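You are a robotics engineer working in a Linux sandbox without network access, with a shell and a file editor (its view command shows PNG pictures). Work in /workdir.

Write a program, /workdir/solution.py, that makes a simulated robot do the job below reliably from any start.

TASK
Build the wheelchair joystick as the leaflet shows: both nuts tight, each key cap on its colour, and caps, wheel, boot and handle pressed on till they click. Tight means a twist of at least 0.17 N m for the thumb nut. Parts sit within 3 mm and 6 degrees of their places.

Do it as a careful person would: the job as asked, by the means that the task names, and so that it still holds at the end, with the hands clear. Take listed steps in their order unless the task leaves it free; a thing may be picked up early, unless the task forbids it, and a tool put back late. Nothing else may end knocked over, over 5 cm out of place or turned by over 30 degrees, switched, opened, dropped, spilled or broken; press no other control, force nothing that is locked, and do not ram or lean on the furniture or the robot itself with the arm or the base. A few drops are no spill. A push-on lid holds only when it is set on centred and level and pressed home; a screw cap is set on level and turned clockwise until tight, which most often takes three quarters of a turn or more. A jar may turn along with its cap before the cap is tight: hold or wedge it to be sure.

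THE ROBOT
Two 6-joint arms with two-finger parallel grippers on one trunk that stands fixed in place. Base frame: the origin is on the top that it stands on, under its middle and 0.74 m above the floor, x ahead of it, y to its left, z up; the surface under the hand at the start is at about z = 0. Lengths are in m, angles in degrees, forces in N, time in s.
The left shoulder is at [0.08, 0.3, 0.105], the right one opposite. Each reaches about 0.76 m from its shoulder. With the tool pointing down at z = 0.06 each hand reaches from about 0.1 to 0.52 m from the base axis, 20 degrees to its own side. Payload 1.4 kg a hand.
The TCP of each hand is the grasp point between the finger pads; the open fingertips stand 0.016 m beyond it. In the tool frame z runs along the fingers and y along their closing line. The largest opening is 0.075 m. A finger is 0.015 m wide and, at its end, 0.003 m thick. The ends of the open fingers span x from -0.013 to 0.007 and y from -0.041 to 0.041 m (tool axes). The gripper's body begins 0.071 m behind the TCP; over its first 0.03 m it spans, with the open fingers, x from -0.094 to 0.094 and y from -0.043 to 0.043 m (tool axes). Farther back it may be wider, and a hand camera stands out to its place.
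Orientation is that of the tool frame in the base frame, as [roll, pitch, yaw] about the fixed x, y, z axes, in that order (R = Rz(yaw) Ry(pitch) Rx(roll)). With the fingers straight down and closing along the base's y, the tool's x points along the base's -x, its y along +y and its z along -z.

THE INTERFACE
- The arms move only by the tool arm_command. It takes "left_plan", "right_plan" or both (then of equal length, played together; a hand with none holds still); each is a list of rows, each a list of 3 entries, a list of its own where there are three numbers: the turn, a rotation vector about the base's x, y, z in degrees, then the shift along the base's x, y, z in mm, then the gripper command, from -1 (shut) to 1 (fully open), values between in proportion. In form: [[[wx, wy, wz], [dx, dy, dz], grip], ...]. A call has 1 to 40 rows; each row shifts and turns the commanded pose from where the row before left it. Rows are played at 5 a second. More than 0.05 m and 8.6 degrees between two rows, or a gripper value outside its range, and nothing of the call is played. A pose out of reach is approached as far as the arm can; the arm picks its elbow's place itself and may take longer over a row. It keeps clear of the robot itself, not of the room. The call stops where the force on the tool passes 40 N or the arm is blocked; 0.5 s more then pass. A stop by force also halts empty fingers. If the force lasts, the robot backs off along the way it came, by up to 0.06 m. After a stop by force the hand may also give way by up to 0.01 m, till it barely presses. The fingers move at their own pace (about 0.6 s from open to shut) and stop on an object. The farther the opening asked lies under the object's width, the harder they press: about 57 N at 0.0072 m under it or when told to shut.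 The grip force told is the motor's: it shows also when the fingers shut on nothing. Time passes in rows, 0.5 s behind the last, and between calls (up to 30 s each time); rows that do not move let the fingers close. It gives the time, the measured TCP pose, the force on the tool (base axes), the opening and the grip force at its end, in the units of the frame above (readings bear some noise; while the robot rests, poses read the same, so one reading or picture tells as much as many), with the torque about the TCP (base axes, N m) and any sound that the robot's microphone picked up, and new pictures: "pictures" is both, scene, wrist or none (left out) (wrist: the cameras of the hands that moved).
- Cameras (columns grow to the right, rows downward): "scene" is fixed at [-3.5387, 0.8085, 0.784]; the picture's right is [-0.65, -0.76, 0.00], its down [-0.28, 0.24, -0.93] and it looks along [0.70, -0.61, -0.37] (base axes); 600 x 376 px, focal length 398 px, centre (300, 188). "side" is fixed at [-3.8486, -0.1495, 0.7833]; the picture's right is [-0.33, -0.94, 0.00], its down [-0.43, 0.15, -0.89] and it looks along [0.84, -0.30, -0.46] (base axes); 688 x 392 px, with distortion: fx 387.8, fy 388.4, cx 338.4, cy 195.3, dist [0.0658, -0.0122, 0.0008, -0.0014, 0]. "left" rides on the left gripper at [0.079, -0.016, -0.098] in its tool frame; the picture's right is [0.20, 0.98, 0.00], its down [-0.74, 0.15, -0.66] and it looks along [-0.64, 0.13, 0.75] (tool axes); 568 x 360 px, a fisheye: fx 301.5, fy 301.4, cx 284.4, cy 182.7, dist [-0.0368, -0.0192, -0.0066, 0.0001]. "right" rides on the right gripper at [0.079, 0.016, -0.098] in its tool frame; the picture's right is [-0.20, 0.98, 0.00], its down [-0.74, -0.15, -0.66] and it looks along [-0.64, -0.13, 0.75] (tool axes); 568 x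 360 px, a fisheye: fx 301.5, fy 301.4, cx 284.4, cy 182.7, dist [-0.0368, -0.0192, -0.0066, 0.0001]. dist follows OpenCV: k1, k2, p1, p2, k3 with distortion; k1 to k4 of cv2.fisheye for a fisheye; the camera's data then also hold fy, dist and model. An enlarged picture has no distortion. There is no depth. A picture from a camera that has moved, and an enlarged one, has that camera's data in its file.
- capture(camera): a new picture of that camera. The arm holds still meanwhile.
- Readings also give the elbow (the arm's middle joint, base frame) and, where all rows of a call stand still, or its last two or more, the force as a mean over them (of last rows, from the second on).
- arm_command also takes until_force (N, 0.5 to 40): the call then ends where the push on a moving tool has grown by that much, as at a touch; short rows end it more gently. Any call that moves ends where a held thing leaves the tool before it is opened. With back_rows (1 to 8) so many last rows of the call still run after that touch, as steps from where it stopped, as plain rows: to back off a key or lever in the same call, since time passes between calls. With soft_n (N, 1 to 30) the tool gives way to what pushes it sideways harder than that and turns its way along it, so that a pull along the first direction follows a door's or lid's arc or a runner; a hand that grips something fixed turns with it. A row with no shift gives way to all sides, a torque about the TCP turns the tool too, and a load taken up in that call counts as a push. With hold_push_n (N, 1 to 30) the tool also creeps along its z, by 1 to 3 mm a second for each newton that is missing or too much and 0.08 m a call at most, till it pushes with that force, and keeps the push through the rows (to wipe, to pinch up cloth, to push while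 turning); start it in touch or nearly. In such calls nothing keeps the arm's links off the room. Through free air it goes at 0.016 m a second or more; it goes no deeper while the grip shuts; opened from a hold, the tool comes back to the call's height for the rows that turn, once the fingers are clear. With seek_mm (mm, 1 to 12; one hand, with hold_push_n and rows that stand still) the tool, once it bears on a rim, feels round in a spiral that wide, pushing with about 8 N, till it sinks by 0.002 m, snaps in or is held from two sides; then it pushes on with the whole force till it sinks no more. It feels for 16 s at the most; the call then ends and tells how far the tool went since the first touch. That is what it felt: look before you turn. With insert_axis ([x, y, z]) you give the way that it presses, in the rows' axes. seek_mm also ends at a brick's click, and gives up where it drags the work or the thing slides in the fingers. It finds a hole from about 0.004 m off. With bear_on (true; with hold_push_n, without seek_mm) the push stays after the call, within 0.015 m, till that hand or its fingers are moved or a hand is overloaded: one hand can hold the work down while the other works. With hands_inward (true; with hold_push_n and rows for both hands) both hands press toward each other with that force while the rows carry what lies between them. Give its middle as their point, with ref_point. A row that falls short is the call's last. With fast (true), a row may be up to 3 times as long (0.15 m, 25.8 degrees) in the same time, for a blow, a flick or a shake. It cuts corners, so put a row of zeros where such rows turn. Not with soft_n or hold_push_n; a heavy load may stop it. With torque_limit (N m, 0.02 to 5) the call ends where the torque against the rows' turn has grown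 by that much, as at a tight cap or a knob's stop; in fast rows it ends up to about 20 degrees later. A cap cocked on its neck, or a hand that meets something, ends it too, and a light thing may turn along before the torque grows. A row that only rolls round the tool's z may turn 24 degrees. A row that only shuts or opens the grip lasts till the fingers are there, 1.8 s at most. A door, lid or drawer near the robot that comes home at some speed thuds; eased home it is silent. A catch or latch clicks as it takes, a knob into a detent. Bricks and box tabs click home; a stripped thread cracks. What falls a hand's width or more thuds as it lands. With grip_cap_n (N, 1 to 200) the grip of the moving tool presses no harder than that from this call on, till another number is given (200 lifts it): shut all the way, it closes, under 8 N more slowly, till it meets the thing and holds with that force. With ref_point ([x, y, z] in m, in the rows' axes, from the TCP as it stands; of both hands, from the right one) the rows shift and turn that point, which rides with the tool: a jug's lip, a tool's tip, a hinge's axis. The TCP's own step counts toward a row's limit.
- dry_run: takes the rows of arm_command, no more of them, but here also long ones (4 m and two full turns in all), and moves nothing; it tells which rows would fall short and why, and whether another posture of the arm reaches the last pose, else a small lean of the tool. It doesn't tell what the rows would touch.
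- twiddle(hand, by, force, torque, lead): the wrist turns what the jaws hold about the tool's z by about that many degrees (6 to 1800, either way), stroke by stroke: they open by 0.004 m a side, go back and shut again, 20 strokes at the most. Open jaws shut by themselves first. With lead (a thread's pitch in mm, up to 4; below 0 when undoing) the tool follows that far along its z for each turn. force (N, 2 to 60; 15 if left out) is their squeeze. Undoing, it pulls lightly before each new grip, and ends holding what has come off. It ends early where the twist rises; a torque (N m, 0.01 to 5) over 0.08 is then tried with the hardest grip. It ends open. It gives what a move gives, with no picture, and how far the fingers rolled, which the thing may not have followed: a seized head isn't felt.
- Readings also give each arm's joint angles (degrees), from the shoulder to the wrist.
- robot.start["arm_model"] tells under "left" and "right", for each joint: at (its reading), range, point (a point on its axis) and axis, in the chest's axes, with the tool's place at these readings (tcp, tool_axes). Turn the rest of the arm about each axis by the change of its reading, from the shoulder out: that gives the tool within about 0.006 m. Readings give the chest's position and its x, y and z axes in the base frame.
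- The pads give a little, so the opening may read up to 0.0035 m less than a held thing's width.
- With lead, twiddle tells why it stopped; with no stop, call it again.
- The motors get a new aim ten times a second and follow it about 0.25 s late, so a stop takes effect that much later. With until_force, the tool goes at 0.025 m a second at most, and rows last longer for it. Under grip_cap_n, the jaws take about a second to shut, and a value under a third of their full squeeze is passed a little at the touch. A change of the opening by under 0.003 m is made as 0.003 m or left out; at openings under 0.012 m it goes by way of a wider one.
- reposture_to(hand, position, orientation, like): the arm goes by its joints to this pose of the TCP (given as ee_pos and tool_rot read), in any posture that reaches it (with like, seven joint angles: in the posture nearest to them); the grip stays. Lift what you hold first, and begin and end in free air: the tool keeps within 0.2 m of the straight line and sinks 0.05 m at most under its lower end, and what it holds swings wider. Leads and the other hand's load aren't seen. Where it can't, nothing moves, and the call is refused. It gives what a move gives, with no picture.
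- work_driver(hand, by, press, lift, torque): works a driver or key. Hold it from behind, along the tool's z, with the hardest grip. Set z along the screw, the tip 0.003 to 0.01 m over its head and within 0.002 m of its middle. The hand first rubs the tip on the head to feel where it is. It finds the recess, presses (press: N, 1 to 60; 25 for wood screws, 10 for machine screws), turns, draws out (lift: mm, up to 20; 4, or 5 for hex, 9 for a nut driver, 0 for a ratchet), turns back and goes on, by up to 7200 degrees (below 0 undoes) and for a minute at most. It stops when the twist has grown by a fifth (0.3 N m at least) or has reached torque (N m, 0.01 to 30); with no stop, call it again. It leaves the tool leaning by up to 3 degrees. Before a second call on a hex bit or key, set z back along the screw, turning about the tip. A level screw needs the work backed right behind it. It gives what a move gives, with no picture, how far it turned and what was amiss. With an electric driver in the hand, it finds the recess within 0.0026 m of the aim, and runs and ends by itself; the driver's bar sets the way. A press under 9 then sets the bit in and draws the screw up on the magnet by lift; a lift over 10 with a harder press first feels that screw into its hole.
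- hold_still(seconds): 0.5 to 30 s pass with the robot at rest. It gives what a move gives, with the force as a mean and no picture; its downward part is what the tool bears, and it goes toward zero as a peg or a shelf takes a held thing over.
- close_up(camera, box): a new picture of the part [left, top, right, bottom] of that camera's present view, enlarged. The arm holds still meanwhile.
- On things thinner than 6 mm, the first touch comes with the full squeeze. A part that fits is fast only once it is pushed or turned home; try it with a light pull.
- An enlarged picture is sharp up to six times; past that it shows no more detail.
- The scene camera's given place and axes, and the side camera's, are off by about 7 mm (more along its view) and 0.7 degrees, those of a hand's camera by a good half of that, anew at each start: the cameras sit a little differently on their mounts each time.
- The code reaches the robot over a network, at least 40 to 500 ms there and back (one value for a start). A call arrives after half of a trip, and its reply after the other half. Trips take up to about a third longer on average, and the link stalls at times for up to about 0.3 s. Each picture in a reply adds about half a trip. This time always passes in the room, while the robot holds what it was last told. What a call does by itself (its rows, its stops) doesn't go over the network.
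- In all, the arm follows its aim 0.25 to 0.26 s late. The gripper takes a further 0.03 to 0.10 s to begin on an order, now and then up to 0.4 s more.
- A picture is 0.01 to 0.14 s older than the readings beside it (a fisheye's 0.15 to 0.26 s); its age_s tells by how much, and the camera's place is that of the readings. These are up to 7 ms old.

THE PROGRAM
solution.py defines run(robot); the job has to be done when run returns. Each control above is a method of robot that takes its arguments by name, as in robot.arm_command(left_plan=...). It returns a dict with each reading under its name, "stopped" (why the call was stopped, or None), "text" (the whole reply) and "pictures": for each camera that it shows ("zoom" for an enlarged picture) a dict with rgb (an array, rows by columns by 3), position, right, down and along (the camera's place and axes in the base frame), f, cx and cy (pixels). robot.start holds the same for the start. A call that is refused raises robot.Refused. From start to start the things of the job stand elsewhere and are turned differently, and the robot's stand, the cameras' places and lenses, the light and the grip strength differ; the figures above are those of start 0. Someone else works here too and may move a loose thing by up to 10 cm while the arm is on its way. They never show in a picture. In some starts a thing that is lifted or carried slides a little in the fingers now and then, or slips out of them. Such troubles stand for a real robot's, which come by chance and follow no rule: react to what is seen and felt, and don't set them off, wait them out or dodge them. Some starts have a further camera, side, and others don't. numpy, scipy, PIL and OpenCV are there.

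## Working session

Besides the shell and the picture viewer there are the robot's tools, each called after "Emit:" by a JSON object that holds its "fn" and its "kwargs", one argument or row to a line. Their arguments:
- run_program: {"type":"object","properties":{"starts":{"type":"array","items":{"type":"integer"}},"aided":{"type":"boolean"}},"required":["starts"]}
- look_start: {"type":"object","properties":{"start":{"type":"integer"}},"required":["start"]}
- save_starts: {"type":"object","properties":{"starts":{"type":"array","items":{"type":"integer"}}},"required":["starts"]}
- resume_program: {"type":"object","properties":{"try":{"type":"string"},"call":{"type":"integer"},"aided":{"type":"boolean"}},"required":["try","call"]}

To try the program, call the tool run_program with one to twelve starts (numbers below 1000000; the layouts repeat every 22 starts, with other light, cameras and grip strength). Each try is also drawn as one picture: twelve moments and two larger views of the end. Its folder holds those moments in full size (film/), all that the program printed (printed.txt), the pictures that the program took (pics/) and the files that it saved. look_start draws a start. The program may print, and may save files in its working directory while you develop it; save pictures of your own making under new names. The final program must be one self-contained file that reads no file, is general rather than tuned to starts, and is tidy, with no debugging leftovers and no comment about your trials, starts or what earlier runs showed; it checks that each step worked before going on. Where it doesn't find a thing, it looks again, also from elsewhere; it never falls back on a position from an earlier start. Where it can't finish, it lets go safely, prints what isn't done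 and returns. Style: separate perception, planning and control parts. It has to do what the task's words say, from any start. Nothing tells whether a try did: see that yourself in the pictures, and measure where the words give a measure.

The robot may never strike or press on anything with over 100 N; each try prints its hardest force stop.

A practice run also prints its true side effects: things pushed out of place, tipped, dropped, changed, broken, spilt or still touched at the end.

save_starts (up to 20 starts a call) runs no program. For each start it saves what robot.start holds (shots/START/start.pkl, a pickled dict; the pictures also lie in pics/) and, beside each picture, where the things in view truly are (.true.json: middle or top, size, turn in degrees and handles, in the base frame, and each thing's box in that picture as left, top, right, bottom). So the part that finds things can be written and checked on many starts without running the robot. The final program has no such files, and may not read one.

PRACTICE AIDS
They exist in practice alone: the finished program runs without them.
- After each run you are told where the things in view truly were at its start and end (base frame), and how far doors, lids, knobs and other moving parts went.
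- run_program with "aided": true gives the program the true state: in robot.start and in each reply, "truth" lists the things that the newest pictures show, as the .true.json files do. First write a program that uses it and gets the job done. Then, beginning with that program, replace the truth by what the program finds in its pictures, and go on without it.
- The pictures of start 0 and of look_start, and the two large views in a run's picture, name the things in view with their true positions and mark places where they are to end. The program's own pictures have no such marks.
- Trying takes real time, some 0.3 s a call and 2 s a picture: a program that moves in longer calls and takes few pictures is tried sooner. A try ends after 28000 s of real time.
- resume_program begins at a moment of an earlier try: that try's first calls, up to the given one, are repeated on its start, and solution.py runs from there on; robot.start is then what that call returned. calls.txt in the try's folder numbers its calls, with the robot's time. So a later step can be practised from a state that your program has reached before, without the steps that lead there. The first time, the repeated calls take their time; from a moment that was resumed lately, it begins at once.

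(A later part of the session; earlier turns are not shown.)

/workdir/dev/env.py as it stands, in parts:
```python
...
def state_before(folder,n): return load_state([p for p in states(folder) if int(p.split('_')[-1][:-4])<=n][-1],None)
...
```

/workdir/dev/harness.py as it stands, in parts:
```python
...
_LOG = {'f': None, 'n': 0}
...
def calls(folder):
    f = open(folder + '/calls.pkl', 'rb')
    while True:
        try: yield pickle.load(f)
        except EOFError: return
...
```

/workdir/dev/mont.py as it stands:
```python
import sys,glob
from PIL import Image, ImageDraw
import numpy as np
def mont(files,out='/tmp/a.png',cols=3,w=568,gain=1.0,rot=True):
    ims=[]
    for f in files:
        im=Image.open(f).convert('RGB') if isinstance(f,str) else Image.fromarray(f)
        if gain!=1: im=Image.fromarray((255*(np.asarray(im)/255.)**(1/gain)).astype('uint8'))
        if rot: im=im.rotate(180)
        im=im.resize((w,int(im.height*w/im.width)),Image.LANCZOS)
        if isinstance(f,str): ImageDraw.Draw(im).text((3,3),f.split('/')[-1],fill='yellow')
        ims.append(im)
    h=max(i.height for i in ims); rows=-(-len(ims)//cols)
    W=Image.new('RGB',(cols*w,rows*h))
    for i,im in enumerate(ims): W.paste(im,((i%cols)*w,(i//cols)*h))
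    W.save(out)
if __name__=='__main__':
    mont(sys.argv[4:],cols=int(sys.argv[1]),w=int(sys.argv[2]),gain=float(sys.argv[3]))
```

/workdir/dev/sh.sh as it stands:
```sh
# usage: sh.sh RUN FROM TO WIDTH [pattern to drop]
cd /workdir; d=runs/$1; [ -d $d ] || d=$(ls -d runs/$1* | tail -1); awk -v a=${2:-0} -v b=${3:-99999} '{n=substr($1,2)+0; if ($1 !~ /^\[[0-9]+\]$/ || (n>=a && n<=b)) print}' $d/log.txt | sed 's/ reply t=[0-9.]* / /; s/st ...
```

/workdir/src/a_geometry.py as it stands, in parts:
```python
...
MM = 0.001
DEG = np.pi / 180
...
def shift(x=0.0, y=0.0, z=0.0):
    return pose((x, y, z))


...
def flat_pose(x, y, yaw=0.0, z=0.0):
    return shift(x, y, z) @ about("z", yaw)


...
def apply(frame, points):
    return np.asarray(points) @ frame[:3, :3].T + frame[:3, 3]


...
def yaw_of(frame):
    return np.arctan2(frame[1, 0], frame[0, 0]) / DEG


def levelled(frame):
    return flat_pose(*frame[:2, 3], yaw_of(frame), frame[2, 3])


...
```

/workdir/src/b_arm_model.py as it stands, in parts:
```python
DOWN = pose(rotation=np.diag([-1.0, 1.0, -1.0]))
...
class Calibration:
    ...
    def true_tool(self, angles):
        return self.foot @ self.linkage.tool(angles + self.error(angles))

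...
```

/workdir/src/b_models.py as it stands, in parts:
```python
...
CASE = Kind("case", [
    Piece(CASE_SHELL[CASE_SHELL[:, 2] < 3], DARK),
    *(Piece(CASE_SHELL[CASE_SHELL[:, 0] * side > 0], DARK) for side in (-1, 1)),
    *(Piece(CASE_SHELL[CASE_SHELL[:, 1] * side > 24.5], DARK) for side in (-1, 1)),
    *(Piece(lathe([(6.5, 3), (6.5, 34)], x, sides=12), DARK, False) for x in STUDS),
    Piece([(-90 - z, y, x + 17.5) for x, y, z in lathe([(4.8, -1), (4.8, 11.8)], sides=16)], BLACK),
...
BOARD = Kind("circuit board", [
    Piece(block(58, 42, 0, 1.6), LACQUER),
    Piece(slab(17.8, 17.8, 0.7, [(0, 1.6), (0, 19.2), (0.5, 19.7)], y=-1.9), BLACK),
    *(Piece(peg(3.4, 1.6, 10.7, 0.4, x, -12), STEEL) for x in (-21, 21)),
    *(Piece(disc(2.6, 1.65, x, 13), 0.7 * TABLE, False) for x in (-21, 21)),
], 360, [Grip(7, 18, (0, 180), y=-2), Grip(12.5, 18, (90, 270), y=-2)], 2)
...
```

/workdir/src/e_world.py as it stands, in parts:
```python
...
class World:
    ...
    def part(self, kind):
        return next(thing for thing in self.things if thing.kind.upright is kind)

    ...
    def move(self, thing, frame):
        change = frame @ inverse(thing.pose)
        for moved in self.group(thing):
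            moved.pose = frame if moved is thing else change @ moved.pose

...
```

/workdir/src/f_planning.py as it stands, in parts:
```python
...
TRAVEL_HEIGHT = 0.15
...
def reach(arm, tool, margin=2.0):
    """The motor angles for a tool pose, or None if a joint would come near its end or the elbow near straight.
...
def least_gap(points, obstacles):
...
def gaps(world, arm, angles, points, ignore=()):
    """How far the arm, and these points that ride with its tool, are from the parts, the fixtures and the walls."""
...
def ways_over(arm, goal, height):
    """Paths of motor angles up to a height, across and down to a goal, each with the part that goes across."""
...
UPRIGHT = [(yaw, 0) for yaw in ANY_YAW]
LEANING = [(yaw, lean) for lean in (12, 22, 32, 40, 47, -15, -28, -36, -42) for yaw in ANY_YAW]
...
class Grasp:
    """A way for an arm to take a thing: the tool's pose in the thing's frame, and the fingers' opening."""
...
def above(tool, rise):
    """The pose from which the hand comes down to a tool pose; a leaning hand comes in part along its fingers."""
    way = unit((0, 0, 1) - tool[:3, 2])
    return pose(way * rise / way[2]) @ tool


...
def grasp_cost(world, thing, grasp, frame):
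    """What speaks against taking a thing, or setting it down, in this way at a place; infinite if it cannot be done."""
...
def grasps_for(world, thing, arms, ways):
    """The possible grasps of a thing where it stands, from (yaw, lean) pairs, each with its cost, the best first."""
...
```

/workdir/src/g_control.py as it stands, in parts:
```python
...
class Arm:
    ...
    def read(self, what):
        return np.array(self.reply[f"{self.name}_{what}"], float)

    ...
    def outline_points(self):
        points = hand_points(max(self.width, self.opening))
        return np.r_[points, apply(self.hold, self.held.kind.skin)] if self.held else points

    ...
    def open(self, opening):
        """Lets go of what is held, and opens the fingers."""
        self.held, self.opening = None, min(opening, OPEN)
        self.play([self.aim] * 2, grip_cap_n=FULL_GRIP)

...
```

Emit:
{"fn": "run_program", "kwargs": {
  "starts": [22,27,32,34,23,24,33,37,40,39,41,28],
  "aided": true
}}

```text
start 22: the program ran to its end; ended at 1709 s after 815 calls; force stops 0; side effects: none; picture: runs/036_start22/film.png
truly, at the start (base frame, m): joystick case middle [0.325, -0.176, 0.028], turned -42.0 degrees; stick unit middle [0.326, 0.008, 0.043], turned -148.0 degrees; circuit board middle [0.197, -0.264, 0.01], turned -77.0 degrees; joystick cover middle [0.17, 0.143, 0.01], turned 47.0 degrees; thumb nut middle [0.382, -0.024, 0.007], turned 34.0 degrees; key cap middle [0.542, -0.228, 0.006], turned -103.0 degrees; key cap middle [0.278, -0.427, 0.006], turned 45.0 degrees; key cap middle [0.234, -0.186, 0.006], turned -28.0 degrees; speed wheel middle [0.341, -0.057, 0.008], turned -101.0 degrees; rubber boot middle [0.424, -0.304, 0.013], turned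 68.0 degrees; stick handle middle [0.522, -0.163, 0.014], turned -64.0 degrees; calculator middle [0.24, 0.382, 0.01], turned -53.0 degrees; joystick leaflet middle [0.555, 0.013, 0.133], turned -47.0 degrees
truly, at the end (base frame, m): joystick case middle [0.261, -0.518, 0.028], turned -50.0 degrees; stick unit middle [0.281, -0.541, 0.047], turned 40.0 degrees; circuit board middle [0.241, -0.495, 0.018], turned -50.0 degrees; joystick cover middle [0.261, -0.518, 0.043], turned -50.0 degrees; thumb nut middle [0.311, -0.577, 0.05], turned -22.0 degrees; thumb nut middle [0.211, -0.46, 0.05], turned -178.0 degrees; key cap middle [0.267, -0.497, 0.05], turned 17.0 degrees; key cap middle [0.254, -0.508, 0.05], turned 83.0 degrees; key cap middle [0.24, -0.52, 0.05], turned -12.0 degrees; speed wheel middle [0.233, -0.485, 0.053], turned 166.0 degrees; rubber boot middle [0.281, -0.54, 0.057], turned 30.0 degrees; stick handle middle [0.281, -0.541, 0.099], turned 137.0 degrees; calculator middle [0.24, 0.382, 0.01], turned -53.0 degrees
Setback with the thumb nut: the thumb nut is not where it was.
calls 815 clock 1708.7 cpu 170

start 27: the program ran to its end; ended at 2003 s after 902 calls; force stops 0; side effects: none; picture: runs/036_start27/film.png
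truly, at the start (base frame, m): joystick case middle [0.272, -0.135, 0.028], turned 76.0 degrees; stick unit middle [0.048, -0.077, 0.043], turned -112.0 degrees; circuit board middle [0.091, -0.155, 0.01], turned 145.0 degrees; joystick cover middle [0.191, -0.047, 0.01], turned -138.0 degrees; key cap middle [0.297, -0.296, 0.006], turned 6.0 degrees; key cap middle [0.472, -0.195, 0.006], turned 82.0 degrees; key cap middle [0.401, -0.24, 0.006], turned -93.0 degrees; speed wheel middle [0.244, -0.339, 0.008], turned -26.0 degrees; rubber boot middle [0.267, -0.396, 0.013], turned -151.0 degrees; stick handle middle [0.442, -0.332, 0.014], turned 103.0 degrees; calculator middle [0.24, 0.382, 0.01], turned -53.0 degrees; joystick leaflet middle [0.461, 0.051, 0.133], turned -58.0 degrees
truly, at the end (base frame, m): joystick case middle [0.283, -0.142, 0.028], turned 32.0 degrees; stick unit middle [0.309, -0.126, 0.047], turned 122.0 degrees; circuit board middle [0.257, -0.158, 0.018], turned 31.0 degrees; joystick cover middle [0.283, -0.142, 0.043], turned 32.0 degrees; thumb nut middle [0.349, -0.101, 0.05], turned -29.0 degrees; thumb nut middle [0.218, -0.182, 0.05], turned -67.0 degrees; key cap middle [0.263, -0.133, 0.05], turned 128.0 degrees; key cap middle [0.273, -0.148, 0.05], turned -107.0 degrees; key cap middle [0.283, -0.163, 0.05], turned 15.0 degrees; speed wheel middle [0.247, -0.165, 0.053], turned 8.0 degrees; rubber boot middle [0.309, -0.125, 0.057], turned -114.0 degrees; stick handle middle [0.309, -0.126, 0.099], turned -159.0 degrees; calculator middle [0.24, 0.382, 0.01], turned -53.0 degrees; joystick leaflet middle [0.461, 0.051, 0.133], turned -58.0 degrees
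calls 902 clock 2002.9 cpu 230

start 32: the program ran to its end; ended at 1741 s after 852 calls; force stops 0; side effects: none; picture: runs/036_start32/film.png
truly, at the start (base frame, m): joystick case middle [0.24, -0.334, 0.028], turned -36.0 degrees; stick unit middle [0.357, -0.137, 0.043], turned 131.0 degrees; joystick cover middle [0.205, 0.057, 0.01], turned 76.0 degrees; thumb nut middle [0.624, -0.34, 0.007], turned 21.0 degrees; key cap middle [0.529, -0.383, 0.006], turned -25.0 degrees; key cap middle [0.451, -0.206, 0.006], turned 37.0 degrees; speed wheel middle [0.309, -0.249, 0.008], turned -71.0 degrees; rubber boot middle [0.271, -0.529, 0.013], turned 2.0 degrees; stick handle middle [0.388, -0.276, 0.014], turned 29.0 degrees; calculator middle [0.24, 0.311, 0.01], turned -53.0 degrees; joystick leaflet middle [0.548, -0.058, 0.133], turned -49.0 degrees
truly, at the end (base frame, m): joystick case middle [0.317, -0.405, 0.028], turned -21.0 degrees; stick unit middle [0.344, -0.415, 0.047], turned 69.0 degrees; circuit board middle [0.287, -0.394, 0.018], turned -21.0 degrees; joystick cover middle [0.316, -0.405, 0.043], turned -21.0 degrees; thumb nut middle [0.389, -0.432, 0.05], turned -37.0 degrees; thumb nut middle [0.245, -0.378, 0.05], turned -179.0 degrees; key cap middle [0.311, -0.384, 0.05], turned -45.0 degrees; key cap middle [0.305, -0.401, 0.05], turned -90.0 degrees; key cap middle [0.299, -0.418, 0.05], turned 123.0 degrees; speed wheel middle [0.276, -0.39, 0.053], turned -108.0 degrees; rubber boot middle [0.344, -0.416, 0.057], turned 31.0 degrees; stick handle middle [0.344, -0.415, 0.099], turned 150.0 degrees; calculator middle [0.24, 0.311, 0.01], turned -53.0 degrees
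calls 852 clock 1740.7 cpu 160

start 34: the program ran to its end; ended at 2018 s after 903 calls; force stops 0; side effects: none; picture: runs/036_start34/film.png
truly, at the start (base frame, m): joystick case middle [0.128, 0.15, 0.028], turned 7.0 degrees; stick unit middle [0.151, 0.307, 0.043], turned -30.0 degrees; circuit board middle [0.307, 0.199, 0.01], turned 2.0 degrees; joystick cover middle [0.313, 0.408, 0.01], turned -27.0 degrees; thumb nut middle [0.316, 0.259, 0.007], turned 132.0 degrees; thumb nut middle [0.166, -0.059, 0.007], turned -116.0 degrees; key cap middle [0.267, 0.105, 0.006], turned 133.0 degrees; key cap middle [0.376, 0.272, 0.006], turned 165.0 degrees; key cap middle [0.318, -0.1, 0.006], turned -69.0 degrees; speed wheel middle [0.418, -0.113, 0.008], turned 35.0 degrees; rubber boot middle [0.419, 0.207, 0.013], turned 147.0 degrees; stick handle middle [0.245, -0.19, 0.014], turned -169.0 degrees; joystick leaflet middle [0.603, 0.16, 0.133], turned -79.0 degrees; ruler middle [0.66, -0.27, 0.002], turned -82.0 degrees; calculator middle [0.64, 0.6, 0.01], turned -98.0 degrees
truly, at the end (base frame, m): joystick case middle [0.353, -0.348, 0.028], turned -10.0 degrees; stick unit middle [0.382, -0.354, 0.047], turned -10.0 degrees; circuit board middle [0.322, -0.343, 0.018], turned -11.0 degrees; joystick cover middle [0.353, -0.348, 0.043], turned -10.0 degrees; thumb nut middle [0.429, -0.362, 0.05], turned -31.0 degrees; thumb nut middle [0.277, -0.335, 0.05], turned 144.0 degrees; key cap middle [0.344, -0.328, 0.05], turned 92.0 degrees; key cap middle [0.341, -0.346, 0.05], turned 113.0 degrees; key cap middle [0.338, -0.364, 0.05], turned -23.0 degrees; speed wheel middle [0.311, -0.341, 0.053], turned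 0.0 degrees; rubber boot middle [0.383, -0.353, 0.057], turned 20.0 degrees; stick handle middle [0.382, -0.354, 0.099], turned 173.0 degrees
Setback with the circuit board: the circuit board slipped out of the fingers.
Setback with the cover: the cover slipped out of the fingers.
calls 903 clock 2018.2 cpu 191

start 23: the program ran to its end; ended at 1855 s after 905 calls; force stops 0; side effects: none; picture: runs/036_start23/film.png
truly, at the start (base frame, m): joystick case middle [0.259, -0.133, 0.028], turned 10.0 degrees; stick unit middle [0.327, -0.038, 0.043], turned 76.0 degrees; joystick cover middle [0.291, 0.203, 0.01], turned 178.0 degrees; thumb nut middle [0.264, 0.093, 0.007], turned 131.0 degrees; thumb nut middle [0.382, -0.442, 0.007], turned 5.0 degrees; key cap middle [0.437, -0.317, 0.006], turned -53.0 degrees; key cap middle [0.353, 0.04, 0.006], turned 94.0 degrees; speed wheel middle [0.409, -0.112, 0.008], turned 61.0 degrees; stick handle middle [0.393, -0.028, 0.014], turned -179.0 degrees; calculator middle [0.64, 0.4, 0.01], turned -98.0 degrees; joystick leaflet middle [0.599, 0.025, 0.133], turned -94.0 degrees; ruler middle [0.66, -0.47, 0.002], turned -82.0 degrees
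truly, at the end (base frame, m): joystick case middle [0.271, -0.482, 0.028], turned -45.0 degrees; stick unit middle [0.293, -0.503, 0.047], turned -44.0 degrees; joystick cover middle [0.271, -0.482, 0.043], turned -45.0 degrees; thumb nut middle [0.326, -0.536, 0.05], turned 18.0 degrees; thumb nut middle [0.217, -0.428, 0.05], turned -37.0 degrees; key cap middle [0.275, -0.461, 0.05], turned -10.0 degrees; key cap middle [0.262, -0.474, 0.05], turned -62.0 degrees; key cap middle [0.25, -0.486, 0.05], turned 125.0 degrees; speed wheel middle [0.24, -0.452, 0.053], turned -13.0 degrees; rubber boot middle [0.292, -0.503, 0.057], turned 78.0 degrees; stick handle middle [0.293, -0.503, 0.099], turned 128.0 degrees; target ball middle [0.233, 0.792, 0.035], turned -90.0 degrees
calls 905 clock 1854.5 cpu 176

start 24: the program ran to its end; ended at 1751 s after 838 calls; force stops 0; side effects: none; picture: runs/036_start24/film.png
truly, at the start (base frame, m): joystick case middle [0.193, -0.2, 0.028], turned 72.0 degrees; stick unit middle [0.239, 0.143, 0.043], turned 21.0 degrees; circuit board middle [0.058, -0.117, 0.01], turned -137.0 degrees; joystick cover middle [0.25, -0.04, 0.01], turned -44.0 degrees; thumb nut middle [0.398, -0.272, 0.007], turned -173.0 degrees; thumb nut middle [0.315, -0.457, 0.007], turned -131.0 degrees; key cap middle [0.557, -0.36, 0.006], turned -164.0 degrees; key cap middle [0.409, -0.172, 0.006], turned 176.0 degrees; key cap middle [0.365, -0.144, 0.006], turned 96.0 degrees; speed wheel middle [0.316, -0.342, 0.008], turned -131.0 degrees; rubber boot middle [0.32, -0.256, 0.013], turned -92.0 degrees; stick handle middle [0.52, -0.294, 0.014], turned -152.0 degrees; calculator middle [0.24, 0.382, 0.01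], turned -53.0 degrees; joystick leaflet middle [0.533, -0.003, 0.133], turned -45.0 degrees
truly, at the end (base frame, m): joystick case middle [0.263, -0.503, 0.028], turned -47.0 degrees; stick unit middle [0.283, -0.525, 0.047], turned 43.0 degrees; circuit board middle [0.241, -0.48, 0.018], turned -47.0 degrees; joystick cover middle [0.263, -0.503, 0.043], turned -46.0 degrees; thumb nut middle [0.21, -0.447, 0.05], turned 104.0 degrees; thumb nut middle [0.315, -0.559, 0.05], turned 145.0 degrees; key cap middle [0.267, -0.482, 0.05], turned 148.0 degrees; key cap middle [0.254, -0.495, 0.05], turned -154.0 degrees; key cap middle [0.241, -0.507, 0.05], turned 163.0 degrees; speed wheel middle [0.233, -0.472, 0.053], turned 180.0 degrees; rubber boot middle [0.283, -0.525, 0.057], turned -146.0 degrees; stick handle middle [0.283, -0.525, 0.099], turned 143.0 degrees; calculator middle [0.24, 0.382, 0.01], turned -53.0 degrees
Setback with the green cap: the green cap is not where it was.
calls 838 clock 1751.1 cpu 175

start 33: the program ran to its end; ended at 1629 s after 767 calls; force stops 0; side effects: none; picture: runs/036_start33/film.png
truly, at the start (base frame, m): joystick case middle [0.261, -0.168, 0.028], turned -85.0 degrees; stick unit middle [0.127, -0.112, 0.043], turned -117.0 degrees; joystick cover middle [0.35, 0.004, 0.01], turned -2.0 degrees; thumb nut middle [0.275, -0.363, 0.007], turned 144.0 degrees; key cap middle [0.33, -0.21, 0.006], turned 36.0 degrees; key cap middle [0.323, -0.096, 0.006], turned -124.0 degrees; key cap middle [0.466, -0.489, 0.006], turned 84.0 degrees; speed wheel middle [0.349, -0.165, 0.008], turned 123.0 degrees; rubber boot middle [0.34, -0.264, 0.013], turned 166.0 degrees; stick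 handle middle [0.414, -0.198, 0.014], turned 143.0 degrees; joystick leaflet middle [0.599, -0.137, 0.133], turned -91.0 degrees; calculator middle [0.64, 0.3, 0.01], turned -98.0 degrees; ruler middle [0.66, -0.57, 0.002], turned -82.0 degrees; target ball middle [0.233, 0.692, 0.035], turned -90.0 degrees
truly, at the end (base frame, m): joystick case middle [0.242, -0.525, 0.028], turned -53.0 degrees; stick unit middle [0.26, -0.548, 0.047], turned 127.0 degrees; circuit board middle [0.223, -0.5, 0.018], turned -54.0 degrees; joystick cover middle [0.242, -0.525, 0.043], turned -53.0 degrees; thumb nut middle [0.195, -0.463, 0.05], turned 82.0 degrees; thumb nut middle [0.289, -0.586, 0.05], turned -118.0 degrees; key cap middle [0.249, -0.505, 0.05], turned 29.0 degrees; key cap middle [0.235, -0.515, 0.05], turned -118.0 degrees; key cap middle [0.221, -0.526, 0.05], turned 123.0 degrees; speed wheel middle [0.216, -0.491, 0.053], turned 28.0 degrees; rubber boot middle [0.26, -0.549, 0.057], turned 108.0 degrees; stick handle middle [0.26, -0.548, 0.099], turned 118.0 degrees; target ball middle [0.233, 0.692, 0.035], turned -90.0 degrees; target ball middle [0.157, 0.736, 0.035], turned -90.0 degrees; target ball middle [0.233, 0.78, 0.035], turned -90.0 degrees; ball holder middle [0.195, 0.78, 0.006], turned -90.0 degrees
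calls 767 clock 1629.0 cpu 175

start 37: the program ran to its end; ended at 2024 s after 918 calls; force stops 0; side effects: none; picture: runs/036_start37/film.png
truly, at the start (base frame, m): joystick case middle [0.233, -0.001, 0.028], turned 160.0 degrees; stick unit middle [0.262, -0.116, 0.043], turned 14.0 degrees; circuit board middle [0.115, 0.173, 0.01], turned -125.0 degrees; joystick cover middle [0.333, 0.341, 0.01], turned 83.0 degrees; thumb nut middle [0.239, -0.295, 0.007], turned -11.0 degrees; key cap middle [0.393, -0.05, 0.006], turned 144.0 degrees; key cap middle [0.248, 0.16, 0.006], turned 177.0 degrees; rubber boot middle [0.308, 0.14, 0.013], turned -127.0 degrees; stick handle middle [0.399, -0.197, 0.014], turned -167.0 degrees; joystick leaflet middle [0.552, 0.144, 0.133], turned -86.0 degrees; ruler middle [0.66, -0.37, 0.002], turned -82.0 degrees; calculator middle [0.64, 0.5, 0.01], turned -98.0 degrees
truly, at the end (base frame, m): joystick case middle [0.322, -0.397, 0.028], turned -24.0 degrees; stick unit middle [0.35, -0.409, 0.047], turned -24.0 degrees; joystick cover middle [0.322, -0.397, 0.043], turned -24.0 degrees; thumb nut middle [0.252, -0.366, 0.05], turned -85.0 degrees; thumb nut middle [0.393, -0.428, 0.05], turned -61.0 degrees; key cap middle [0.318, -0.376, 0.05], turned 168.0 degrees; key cap middle [0.311, -0.392, 0.05], turned -117.0 degrees; key cap middle [0.304, -0.409, 0.05], turned 56.0 degrees; speed wheel middle [0.283, -0.38, 0.053], turned 64.0 degrees; rubber boot middle [0.35, -0.409, 0.057], turned 101.0 degrees; stick handle middle [0.35, -0.409, 0.099], turned 157.0 degrees; joystick leaflet middle [0.552, 0.144, 0.133], turned -86.0 degrees
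Setback with the circuit board: the circuit board is not where it was.
Setback with the thumb nut: the cover is not where it was.
calls 918 clock 2023.7 cpu 222

start 40: the program ran to its end; ended at 1699 s after 842 calls; force stops 0; side effects: none; picture: runs/036_start40/film.png
truly, at the start (base frame, m): joystick case middle [0.238, 0.188, 0.028], turned 0.0 degrees; stick unit middle [0.366, 0.153, 0.043], turned 60.0 degrees; circuit board middle [0.244, 0.299, 0.01], turned 117.0 degrees; joystick cover middle [0.261, 0.515, 0.01], turned -101.0 degrees; thumb nut middle [0.388, 0.038, 0.007], turned -43.0 degrees; thumb nut middle [0.255, -0.132, 0.007], turned -9.0 degrees; key cap middle [0.319, 0.062, 0.006], turned -128.0 degrees; key cap middle [0.367, -0.065, 0.006], turned 82.0 degrees; speed wheel middle [0.345, 0.018, 0.008], turned 179.0 degrees; rubber boot middle [0.432, -0.16, 0.013], turned -43.0 degrees; joystick leaflet middle [0.56, 0.125, 0.133], turned -91.0 degrees; ruler middle [0.66, -0.27, 0.002], turned -82.0 degrees; calculator middle [0.64, 0.6, 0.01], turned -98.0 degrees
truly, at the end (base frame, m): joystick case middle [0.34, -0.289, 0.028], turned 2.0 degrees; stick unit middle [0.37, -0.288, 0.047], turned -88.0 degrees; circuit board middle [0.309, -0.29, 0.018], turned 2.0 degrees; joystick cover middle [0.341, -0.288, 0.043], turned 2.0 degrees; thumb nut middle [0.417, -0.287, 0.05], turned -14.0 degrees; thumb nut middle [0.263, -0.291, 0.05], turned -73.0 degrees; key cap middle [0.328, -0.271, 0.05], turned -101.0 degrees; key cap middle [0.329, -0.289, 0.05], turned -138.0 degrees; key cap middle [0.329, -0.307, 0.05], turned 126.0 degrees; speed wheel middle [0.298, -0.29, 0.053], turned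 131.0 degrees; rubber boot middle [0.371, -0.287, 0.057], turned -29.0 degrees; stick handle middle [0.37, -0.288, 0.099], turned -149.0 degrees
calls 842 clock 1698.5 cpu 170

start 39: the program ran to its end; ended at 4023 s after 1998 calls; force stops 0; side effects: none; picture: runs/036_start39/film.png
truly, at the start (base frame, m): joystick case middle [0.279, -0.299, 0.028], turned -26.0 degrees; stick unit middle [0.415, -0.164, 0.043], turned -68.0 degrees; circuit board middle [0.009, -0.149, 0.01], turned 117.0 degrees; joystick cover middle [0.303, -0.077, 0.01], turned -35.0 degrees; thumb nut middle [0.408, -0.362, 0.007], turned -57.0 degrees; key cap middle [0.519, -0.315, 0.006], turned 50.0 degrees; key cap middle [0.414, -0.238, 0.006], turned -153.0 degrees; speed wheel middle [0.432, -0.273, 0.008], turned 45.0 degrees; rubber boot middle [0.347, -0.646, 0.013], turned 25.0 degrees; stick handle middle [0.218, -0.442, 0.014], turned -44.0 degrees; calculator middle [0.24, 0.311, 0.01], turned -53.0 degrees; joystick leaflet middle [0.534, -0.038, 0.133], turned -53.0 degrees
truly, at the end (base frame, m): joystick case middle [0.338, -0.418, 0.028], turned -43.0 degrees; stick unit middle [0.36, -0.439, 0.047], turned -43.0 degrees; circuit board middle [0.315, -0.397, 0.018], turned -42.0 degrees; joystick cover middle [0.338, -0.418, 0.044], turned -43.0 degrees; thumb nut middle [0.363, -0.464, 0.051], turned 19.0 degrees; thumb nut middle [0.281, -0.366, 0.05], turned -113.0 degrees; key cap middle [0.519, -0.315, 0.006], turned 50.0 degrees; key cap middle [0.637, -0.493, 0.006], turned -52.0 degrees; key cap middle [0.414, -0.238, 0.006], turned -153.0 degrees; speed wheel middle [0.432, -0.273, 0.008], turned 45.0 degrees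; rubber boot middle [0.347, -0.646, 0.013], turned 25.0 degrees; stick handle middle [0.218, -0.442, 0.014], turned -44.0 degrees; calculator middle [0.24, 0.311, 0.01], turned -53.0 degrees
Setback with the thumb nut: the thumb nut is not in its seat.
Setback with the thumb nut: the thumb nut is nowhere to be seen.
Setback with the thumb nut: the thumb nut is nowhere to be seen.
Setback with the thumb nut: the thumb nut is nowhere to be seen.
Setback with the thumb nut: the thumb nut is nowhere to be seen.
Setback with the thumb nut: the thumb nut is nowhere to be seen.
Setback with the thumb nut: the thumb nut is nowhere to be seen.
Setback with the thumb nut: the thumb nut is nowhere to be seen.
Setback with the thumb nut: the thumb nut is nowhere to be seen.
Setback with the thumb nut: the thumb nut is nowhere to be seen.
Stopped: the thumb nut could not be fitted. Not done: thumb nut, green cap, yellow cap, red cap, speed wheel, rubber boot, handle.
calls 1998 clock 3893.2 cpu 449

start 41: the program ran to its end; ended at 1652 s after 807 calls; force stops 0; side effects: none; picture: runs/036_start41/film.png
truly, at the start (base frame, m): joystick case middle [0.302, -0.345, 0.028], turned 101.0 degrees; stick unit middle [0.244, -0.019, 0.043], turned -25.0 degrees; circuit board middle [0.29, -0.085, 0.01], turned 94.0 degrees; joystick cover middle [0.129, -0.154, 0.01], turned -32.0 degrees; thumb nut middle [0.631, -0.381, 0.007], turned 15.0 degrees; thumb nut middle [0.383, -0.22, 0.007], turned -83.0 degrees; key cap middle [0.441, -0.307, 0.006], turned 177.0 degrees; key cap middle [0.332, -0.141, 0.006], turned -11.0 degrees; speed wheel middle [0.267, -0.161, 0.008], turned 124.0 degrees; rubber boot middle [0.391, -0.092, 0.013], turned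 -53.0 degrees; stick handle middle [0.508, -0.451, 0.014], turned 57.0 degrees; calculator middle [0.24, 0.382, 0.01], turned -53.0 degrees; joystick leaflet middle [0.527, 0.027, 0.133], turned -48.0 degrees
truly, at the end (base frame, m): joystick case middle [0.323, -0.379, 0.028], turned -18.0 degrees; stick unit middle [0.351, -0.388, 0.047], turned -108.0 degrees; circuit board middle [0.293, -0.37, 0.018], turned -18.0 degrees; joystick cover middle [0.322, -0.379, 0.043], turned -17.0 degrees; thumb nut middle [0.396, -0.402, 0.05], turned -38.0 degrees; thumb nut middle [0.249, -0.356, 0.05], turned -143.0 degrees; key cap middle [0.316, -0.358, 0.05], turned 58.0 degrees; key cap middle [0.311, -0.376, 0.05], turned -115.0 degrees; key cap middle [0.306, -0.393, 0.05], turned 30.0 degrees; speed wheel middle [0.281, -0.366, 0.053], turned 73.0 degrees; rubber boot middle [0.351, -0.388, 0.057], turned -98.0 degrees; stick handle middle [0.351, -0.388, 0.099], turned 159.0 degrees; calculator middle [0.24, 0.382, 0.01], turned -53.0 degrees
calls 807 clock 1652.2 cpu 163

start 28: the program ran to its end; ended at 639 s after 324 calls; force stops 0; side effects: none; picture: runs/036_start28/film.png
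truly, at the start (base frame, m): joystick case middle [0.373, -0.135, 0.028], turned 44.0 degrees; stick unit middle [0.347, -0.048, 0.043], turned -36.0 degrees; joystick cover middle [0.152, 0.062, 0.01], turned -50.0 degrees; thumb nut middle [0.61, -0.164, 0.007], turned 178.0 degrees; key cap middle [0.484, -0.318, 0.006], turned 90.0 degrees; key cap middle [0.26, -0.439, 0.006], turned 114.0 degrees; speed wheel middle [0.37, -0.368, 0.008], turned -106.0 degrees; rubber boot middle [0.261, -0.248, 0.013], turned 24.0 degrees; stick handle middle [0.441, -0.163, 0.014], turned 128.0 degrees; calculator middle [0.24, 0.382, 0.01], turned -53.0 degrees; joystick leaflet middle [0.486, 0.078, 0.133], turned -45.0 degrees
truly, at the end (base frame, m): joystick case middle [0.272, -0.532, 0.028], turned -38.0 degrees; stick unit middle [0.347, -0.048, 0.043], turned -36.0 degrees; circuit board middle [0.098, -0.081, 0.01], turned -46.0 degrees; joystick cover middle [0.152, 0.062, 0.01], turned -50.0 degrees; thumb nut middle [0.61, -0.164, 0.007], turned 178.0 degrees; thumb nut middle [0.528, -0.459, 0.007], turned -142.0 degrees; key cap middle [0.484, -0.318, 0.006], turned 90.0 degrees; key cap middle [0.1, -0.168, 0.006], turned -91.0 degrees; key cap middle [0.26, -0.439, 0.006], turned 114.0 degrees; speed wheel middle [0.37, -0.368, 0.008], turned -106.0 degrees; rubber boot middle [0.261, -0.248, 0.013], turned 24.0 degrees; stick handle middle [0.441, -0.163, 0.014], turned 128.0 degrees; calculator middle [0.24, 0.382, 0.01], turned -53.0 degrees; joystick leaflet middle [0.486, 0.078, 0.133], turned -45.0 degrees
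Setback with the circuit board: there is no free way for the hand.
Setback with the circuit board: there is no free way for the hand.
Setback with the circuit board: there is no free way for the hand.
Setback with the circuit board: there is no free way for the hand.
Setback with the circuit board: there is no free way for the hand.
Setback with the circuit board: there is no free way for the hand.
Setback with the circuit board: there is no free way for the hand.
Setback with the circuit board: there is no free way for the hand.
Setback with the circuit board: there is no free way for the hand.
Setback with the circuit board: there is no free way for the hand.
Stopped: the circuit board could not be fitted. Not done: circuit board, stick unit, cover, thumb nut, thumb nut, green cap, yellow cap, red cap, speed wheel, rubber boot, handle.
calls 324 clock 639.0 cpu 133
```

```bash
cd /workdir; grep -E "FOUND|TAKE|PUT|STEP|SETBACK|stroke|twists" runs/036_start39/log.txt | head -50 | cut -c1-150
```

```text
[132] TAKE case [ 268.13 -297.87   -0.47] right 0 0 75.000
[141] PUT case [ 324.93 -418.05    0.  ] -44.000
[149] STEP circuit board
[150] TAKE circuit board [  -0.48 -144.71   -0.19] right 90 0 40.000
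[160] PUT circuit board [ 227.76 -548.81    0.  ] -86.000
[170] TAKE circuit board [ 227.82 -548.95    0.45] right 0 0 40.000
[194] STEP stick unit
[195] TAKE stick unit [ 405.12 -163.48    0.96] right 270 0 32.000
[229] STEP cover
[234] TAKE cover [293.74 -74.91   0.17] right 0 0 75.000
[270] STEP thumb nut
[271] TAKE thumb nut [ 396.66 -361.93   -0.14] right 345 0 43.500
[297]    stroke 0.041 -99.942 height 5.500 None
[306]    stroke 96.378 -99.897 height 5.220 None
[314]    stroke 97.402 -99.907 height 4.668 None
[322]    stroke 97.375 -99.607 height 4.112 None
[330]    stroke 96.894 -99.608 height 3.558 None
[339]    stroke 96.753 -99.642 height 3.004 None
[347]    stroke 96.794 -99.712 height 2.454 None
[355]    stroke 96.933 -99.472 height 1.902 None
[363]    stroke 96.813 -99.488 height 1.349 None
[372]    stroke 96.499 -99.484 height 0.808 None
[381]    stroke 96.328 -99.675 height 0.254 None
[391]    stroke 96.380 -6.064 height -0.010 stopped in row 19 (right hand): the torque grew by the amount asked; the commanded pose is now the measure
[406]    twists [0.02 0.18 0.19 0.2  0.26 0.27 0.33]
[409] STEP thumb nut
[410] TAKE thumb nut [ 484.98 -403.43   -0.18] right 30 0 43.500
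[437]    stroke 0.393 -100.035 height 5.493 None
[440] SETBACK the thumb nut is not in its seat
[611] SETBACK the thumb nut is nowhere to be seen
[784] SETBACK the thumb nut is nowhere to be seen
[957] SETBACK the thumb nut is nowhere to be seen
[1130] SETBACK the thumb nut is nowhere to be seen
[1303] SETBACK the thumb nut is nowhere to be seen
[1476] SETBACK the thumb nut is nowhere to be seen
[1649] SETBACK the thumb nut is nowhere to be seen
[1822] SETBACK the thumb nut is nowhere to be seen
[1995] SETBACK the thumb nut is nowhere to be seen
```

```bash
cd /workdir && grep -E "FOUND|TAKE|PUT|STEP|SETBACK" runs/036_start28/log.txt | head -12 | cut -c1-150; grep -A22 "Traceback" runs/036_start28/log.txt | head -5; n=$(grep -m1 SETBACK runs/036_start28/log.txt | sed -E 's/^\[([0-9]+)\].*/\1/'); sh dev/sh.sh 036_start28 $((n-8)) $((n+3)) 260 "candidate|miss"
```

```text
[123] TAKE case [ 365.55 -131.43   -0.25] right 0 0 75.000
[132] PUT case [ 264.18 -526.66    0.  ] -38.000
[140] STEP circuit board
[141] TAKE circuit board [ 90.42 -76.67   0.05] right 90 0 40.000
[141] SETBACK there is no free way for the hand
[160] STEP circuit board
[161] TAKE circuit board [ 90.42 -76.67   0.05] right 90 0 40.000
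[161] SETBACK there is no free way for the hand
[180] STEP circuit board
[181] TAKE circuit board [ 90.42 -76.67   0.05] right 90 0 40.000
[181] SETBACK there is no free way for the hand
[200] STEP circuit board
[321] Traceback (most recent call last):
  File "solution.py", line 2521, in run
    job.persist(left[0]); job.done.append(left.pop(0).kind.name); rel(job)
    ~~~~~~~~~~~^^^^^^^^^
  File "solution.py", line 2167, in persist
[134] TRUTH joystick case [272. -528. 51.] yaw -38.000 tilt 0 moved [-99. -393. 4.]
[134] right z=51.4 lag=[0.03 0.23 0.19 0.05 2.21 -1.84] F=[-0.7 0. -2. ] Tz=[0.05 0.04 0.01] w=56 gf=59.4 
[135] in hand case firm [-0.06 0.05 0.04 0.01 0.05 -0.24] 0.924 slid [-0.06 0.05 0.04 0.01 0.05 -0.24] 0.924
[136] TRUTH joystick case [272. -531. 30.] yaw -38.000 tilt 0 moved [0. -3. -21.]
[136] right z=30.9 lag=[0.21 0.18 -0.02 0.09 1.37 -3.19] F=[0. 0.1 0. ] Tz=[0.05 0.05 -0.02] w=56 gf=60.0 
[137] TRUTH joystick case [272. -532. 28.] yaw -38.000 tilt 0 moved [0. -1. -2.]
[137] right z=28.4 lag=[0.2 0.17 0.08 0.4 1.05 -0.24] F=[0.3 -0.2 1.3] Tz=[-0.16 -0.11 0.04] w=56 gf=60.5 
[137] down 0.430
[138] right z=28.3 lag=[0.2 0.17 -0.02 0.2 0.95 -0.34] F=[0.8 0.5 1.2] Tz=[0.01 0.01 -0.03] w=74 gf=0.1 
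[139] right z=84.8 lag=[0.27 0.26 -0.02 -0.47 1.24 -2.81] F=[-0.1 0.1 -1.6] Tz=[0. -0.03 -0.03] w=74 gf=0.0 
[140] look case [0.12 0.28 -0. -1. -0.19 0.29] 0.840 0.747 370.004 z 0.286
[140] STEP circuit board
[141] TAKE circuit board [90.42 -76.67 0.05] right 90 0 40.000
[141] SETBACK there is no free way for the hand
[142] right z=146.8 lag=[0. 0.09 -0.02 -0.51 1.19 -0.82] F=[-0.5 0.2 -0.8] Tz=[-0.02 -0.04 0.03] w=40 gf=0.1 
[144] right z=134.6 lag=[0.16 0.2 -0.11 -0.58 0.69 -0.45] F=[-0.3 -0.8 -0.1] Tz=[-0.01 -0.03 0.01] w=74 gf=0.0 
```

```bash
cd /workdir && sh dev/sh.sh 036_start39 410 441 200 "candidate|dry"; ls runs/036_start39/ov_4[234]*
```

```text
[410] TAKE thumb nut [484.98 -403.43 -0.18] right 30 0 43.500
[412] right z=44.7 lag=[-0.09 -0.59 -0.51 2.28 -2.67 -0.07] F=[-2.1 0.8 -1.7] Tz=[-0.01 -0.03 -0.01] w=44 gf=0.0 
[413] look thumb nut [0.01 0.01 -2.43 1.11 1.61 0.25] 0.961 0.934 89.739 z 0.072
[414] right z=34.2 lag=[-0.09 -0.15 -0.07 0.3 -2.46 -3.01] F=[1.4 -0.9 1. ] Tz=[0.01 0.03 0.02] w=44 gf=0.0 
[415] right z=28.1 lag=[0.09 -0.2 0.06 0.27 -1.73 -2. ] F=[-1.2 0.6 -0.3] Tz=[0.04 -0.04 0.01] w=44 gf=0.0 
[416] right z=21.1 lag=[0.24 -0.47 0.2 1.48 -1.91 -0.99] F=[0. 0. -0.7] Tz=[-0.01 0.02 0. ] w=44 gf=0.1 
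[416] miss [-1.21 0.13 -0.98] 1.219
[417] right z=17.3 lag=[0.23 -0.16 0.02 1.36 -1.32 -3.79] F=[2. -1.4 1. ] Tz=[0. 0.02 -0.02] w=44 gf=0.0 
[417] miss [0.22 -0.58 2.75] 0.621
[418] right z=19.3 lag=[0.27 -0.27 -0.15 1.36 -1.15 -4.55] F=[-0.3 0.6 -0.1] Tz=[0.02 -0.02 0.01] w=44 gf=0.0 
[418] miss [0.01 -0.2 0.76] 0.198
[419] TRUTH thumb nut [498. -402. 9.] yaw -121.000 tilt 0 moved [1. 1. 2.]
[419] right z=21.2 lag=[0.05 -0.24 -0.15 1.46 -1.75 -2.65] F=[-1.4 0.3 -0.8] Tz=[0. -0.03 -0.01] w=20 gf=53.6 
[420] in hand thumb nut firm [0.01 -0.04 0. -1.48 -0.14 -0.02] 0.585 slid [0.01 -0.04 0. -1.48 -0.14 -0.02] 0.585
[421] TRUTH thumb nut [497. -402. 35.] yaw -121.000 tilt 0 moved [-1. 0. 26.]
[421] right z=47.4 lag=[0.05 -0.25 -0.05 1.29 -1.4 -4.45] F=[-2.2 0.3 -1.6] Tz=[0.02 0. 0.03] w=20 gf=54.0 
[423] TRUTH thumb nut [412. -452. 69.] yaw -178.000 tilt 0 moved [-85. -50. 34.]
[423] right z=81.3 lag=[-0.38 -0.12 0.28 1.84 -1.41 -3.53] F=[1.1 0.5 1.7] Tz=[0.03 0.06 0.02] w=20 gf=54.6 
[424] in hand thumb nut firm [0. -0.01 0. -0. 0.01 -0.04] 0.366 slid [0. -0.02 0. -0. 0.01 -0.03] 0.366
[425] look cover [-0.13 -0.15 -0.07 0. -0.84 -0.09] 1.000 1.000 146.252 z 34.032
[426] spigot [-0.75 0.32 -0.01] 0.966 0.945 29.009
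[427] TRUTH thumb nut [393. -468. 71.] yaw -179.000 tilt 0 moved [-19. -16. 2.]
[427] right z=84.2 lag=[-0.48 0.1 -0.16 1.52 -0.86 -3.45] F=[0.8 0.3 0.8] Tz=[0.03 0.02 -0.01] w=20 gf=53.6 
[427] miss [0.44 -0.51 -0.09] 0.769
[428] TRUTH thumb nut [394. -468. 69.] yaw -178.000 tilt 0 moved [1. 0. -2.]
[428] right z=81.8 lag=[-0.49 0.1 -0.21 1.83 -0.6 -1.77] F=[0.9 0.2 0.7] Tz=[-0.02 -0.01 -0.05] w=20 gf=53.8 
[428] miss [-0.25 -0.26 -1.68] 0.366
[429] in hand thumb nut firm [-0. -0.04 0.01 -0. -0.21 0.45] 0.943 slid [-0. -0.04 0.01 -0. -0.21 0.45] 0.943
[429] look cover [-0.09 0.05 0.07 -0.24 -0.03 0.21] 0.890 0.859 146.069 z 34.238
[430] TRUTH thumb nut [393. -469. 67.] yaw -178.000 tilt 0 moved [-1. -1. -2.]
[430] right z=79.6 lag=[-0.46 0.15 -0.33 1.65 -1.14 -1.97] F=[0.7 0.6 0.3] Tz=[0.01 0.04 -0.04] w=20 gf=54.2 
[430] miss [0.22 0.49 0.2 ] 0.567
[431] TRUTH thumb nut [393. -468. 66.] yaw -178.000 tilt 0 moved [0. 1. -1.]
[431] right z=78.1 lag=[-0.23 -0.05 -0.04 1.56 -1.16 -3.66] F=[1.5 -0.3 -0.3] Tz=[-0.03 0.04 0. ] w=20 gf=54.3 
[431] miss [0.03 -0.11 1.68] 0.191
[432] TRUTH thumb nut [393. -469. 62.] yaw -178.000 tilt 0 moved [0. -1. -4.]
[432] right z=74.0 lag=[-0.36 -0.22 0.06 1.66 -1.75 -0.44] F=[1. -1.1 1.4] Tz=[-0.03 0.01 -0.05] w=20 gf=53.9 
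[432] sunk to 8.189 of 5.000
[433] TRUTH thumb nut [393. -469. 61.] yaw -178.000 tilt 1 moved [0. 0. -1.]
[433] TRUTH joystick cover [339. -419. 43.] yaw -43.000 tilt 0 moved [0. 0. -1.]
[433] right z=73.1 lag=[-0.88 -1.46 0.09 2.63 -1.73 8.48] F=[1.7 -0.6 5.5] Tz=[0.03 0.03 0. ] w=20 gf=53.8 
[434] TRUTH joystick cover [339. -419. 44.] yaw -43.000 tilt 0 moved [0. 0. 1.]
[434] TRUTH thumb nut [392. -469. 62.] yaw -178.000 tilt 1 moved [-1. 0. 1.]
[434] right z=74.0 lag=[-0.2 -0.49 0.08 0.86 -1.85 -0.44] F=[-1.6 0.9 -0.4] Tz=[0. -0.02 0. ] w=20 gf=53.7 
[434] felt 4 8.195
[435] TRUTH joystick cover [339. -419. 43.] yaw -43.000 tilt 0 moved [0. 0. -1.]
[435] TRUTH thumb nut [393. -469. 61.] yaw -178.000 tilt 1 moved [1. 0. -1.]
[435] right z=71.7 lag=[-2.69 -4.91 0.05 12.79 -7.47 24.4 ] F=[0. -0.7 11.3] Tz=[-0.02 -0.06 -0.02] w=20 gf=54.0 
[436] TRUTH joystick case [338. -418. 28.] yaw -43.000 tilt 0 moved [0. 1. 0.]
[436] TRUTH circuit board [315. -397. 18.] yaw -42.000 tilt 0 moved [-1. 1. 0.]
[436] TRUTH joystick cover [338. -418. 43.] yaw -43.000 tilt 0 moved [-1. 1. 0.]
[436] TRUTH thumb nut [395. -467. 61.] yaw 83.000 tilt 0 moved [2. 2. 0.]
[436] right z=71.0 lag=[-2.77 -9.19 -0.09 32.71 -12.34 29.16] F=[2.4 -1.1 13.1] Tz=[-0.06 -0.03 0. ] w=20 gf=53.7 
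[437] TRUTH joystick cover [338. -418. 44.] yaw -43.000 tilt 0 moved [0. 0. 1.]
[437] TRUTH thumb nut [396. -469. 61.] yaw 82.000 tilt 0 moved [1. -2. 0.]
[437] right z=73.8 lag=[0.42 0.37 -0.04 1.14 1.19 -1.64] F=[-0.6 -0.1 0.7] Tz=[0.08 0.01 0.02] w=20 gf=54.2 
[437] stroke 0.393 -100.035 height 5.493 None
[438] TRUTH thumb nut [401. -464. 54.] yaw 132.000 tilt 90 moved [5. 5. -7.]
[438] right z=74.1 lag=[0.29 0.53 0.06 0.84 0.89 -1.34] F=[-0.6 0.4 -0.3] Tz=[0.05 0.01 -0.01] w=33 gf=0.1 
[439] TRUTH thumb nut [363. -464. 51.] yaw 19.000 tilt 4 moved [-38. 0. -3.]
[439] right z=71.7 lag=[0.46 -0.12 -0.1 1.55 -2.2 -3.66] F=[1.5 -0.5 0.5] Tz=[-0.01 -0.01 -0.02] w=33 gf=0.2 
[440] look cover [0.27 0.05 0.13 0.02 1.48 0.58] 0.976 0.957 540.156 z 34.813
[440] seated thumb nut [-0.12 -0.06 0. -0.3 0.9 5.22] 0.103 0.006
[440] SETBACK the thumb nut is not in its seat
[441] right z=134.0 lag=[0.34 -0.52 0.11 1.36 -1.6 -1.36] F=[-0.9 -0.8 -0.9] Tz=[-0.04 -0.03 -0.05] w=33 gf=0.0 

runs/036_start39/ov_420_66.jpg
runs/036_start39/ov_424_67.jpg
runs/036_start39/ov_425_68.jpg
runs/036_start39/ov_426_69.jpg
runs/036_start39/ov_429_70.jpg
runs/036_start39/ov_429_71.jpg
runs/036_start39/ov_440_72.jpg
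runs/036_start39/ov_440_73.jpg
```

```bash
cd /workdir && cat > /tmp/t5.py <<'EOF'
exec(open('/workdir/dev/env.py').read())
_LOG['quiet']=True
folder='/workdir/runs/036_start28'
job=state_before(folder,140); w=job.world; arm=job.right
w.move(w.part(CASE),flat_pose(.264,-.527,-38))
for n,(name,k,r) in enumerate(calls(folder)):
    if n==139: arm.reply=r; arm.aim=arm.told; break
b=w.part(BOARD); g=Grasp(arm,BOARD,BOARD.grips[1],90,0); arm.opening=g.opening
goal=above(levelled(b.pose)@g.tool,g.rise); print(goal[:3,3]/MM, yaw_of(goal@DOWN), reach(arm,goal)/DEG, grasp_cost(w,b,g,b.pose))
pts=arm.outline_points()
for path,across in ways_over(arm,goal,TRAVEL_HEIGHT):
    room=np.array([(*gaps(w,arm,a,pts),apply(arm.calibration.true_tool(a),pts)[:,2].min()-10*MM) for a in across])/MM
    print(len(across),room.min(0),room.argmin(0),room[0],room[-1])
print([(round(c,1),x.arm.name,x.yaw,x.lean) for c,x in grasps_for(w,b,w.arms,UPRIGHT)])
print([(round(c,1),x.arm.name,x.yaw,x.lean) for c,x in grasps_for(w,b,w.arms,LEANING)])
for h in np.arange(0,0.13,0.02):
    a=reach(arm,shift(z=h)@goal); print(h,None if a is None else np.array(gaps(w,arm,a,pts))/MM, None if a is None else least_gap(apply(shift(z=h)@goal,pts),[w.mast])/MM)
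EOF
python3 /tmp/t5.py
```

```text
[ 89.   -78.07  51.75] 44.44258016184267 [ 76.49  -0.56 121.06  57.64  -1.91  31.52] 0.4570266929881168
32 [ 50.     0.72 177.9  125.74] [ 0 31  0 31] [ 50.    50.   177.9  128.69] [ 50.     0.72 449.77 125.74]
41 [ 50.     0.72 177.9  119.53] [ 0 40  0 38] [ 50.    50.   177.9  128.69] [ 50.     0.72 449.77 125.74]
52 [ 50.     0.72 177.9  125.74] [ 0 51  0 51] [ 50.    50.   177.9  128.69] [ 50.     0.72 449.77 125.74]
48 [ 50.   -92.63 177.9  117.93] [ 0 39  0 39] [ 50.    50.   177.9  128.69] [ 50.     0.72 449.77 125.74]
52 [ 50.   -25.81 177.9  125.74] [ 0 47  0 51] [ 50.    50.   177.9  128.69] [ 50.     0.72 449.77 125.74]
48 [ 50.     0.72 161.21 119.39] [ 0 47  4  7] [ 50.    50.   177.9  128.69] [ 50.     0.72 449.77 125.74]
52 [ 50.     0.72 177.9  125.74] [ 0 51  0 51] [ 50.    50.   177.9  128.69] [ 50.     0.72 449.77 125.74]
[(np.float64(0.8), 'right', 90, 0)]
[(np.float64(1.3), 'right', 90, -15), (np.float64(1.4), 'right', 90, -28), (np.float64(1.5), 'right', 180, 32), (np.float64(1.7), 'right', 0, -28), (np.float64(1.8), 'right', 180, 22), (np.float64(1.9), 'right', 0, -36), (np.float64(1.9), 'right', 180, 40), (np.float64(2.2), 'left', 270, 32), (np.float64(2.4), 'right', 90, 12), (np.float64(2.4), 'right', 270, -36), (np.float64(2.5), 'right', 270, -28), (np.float64(2.5), 'right', 0, -42), (np.float64(2.5), 'left', 90, -36), (np.float64(2.6), 'right', 270, -42), (np.float64(3.1), 'right', 90, 12), (np.float64(3.2), 'right', 270, -28), (np.float64(3.4), 'left', 270, 40), (np.float64(4.1), 'left', 270, 40)]
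0.0 [ 27.32   0.73 450.  ] 0.7050070689025023
0.02 [ 45.82   0.73 449.96] 0.7050070689025023
0.04 [ 50.     0.72 449.91] 0.7050070689025023
0.06 [ 50.     0.72 449.86] 0.7050070689025023
0.08 [ 50.     0.72 449.82] 0.7050070689025023
0.1 [ 50.     0.72 449.77] 0.7050070689025023
0.12 [ 50.     0.72 449.73] 0.7050070689025023
```

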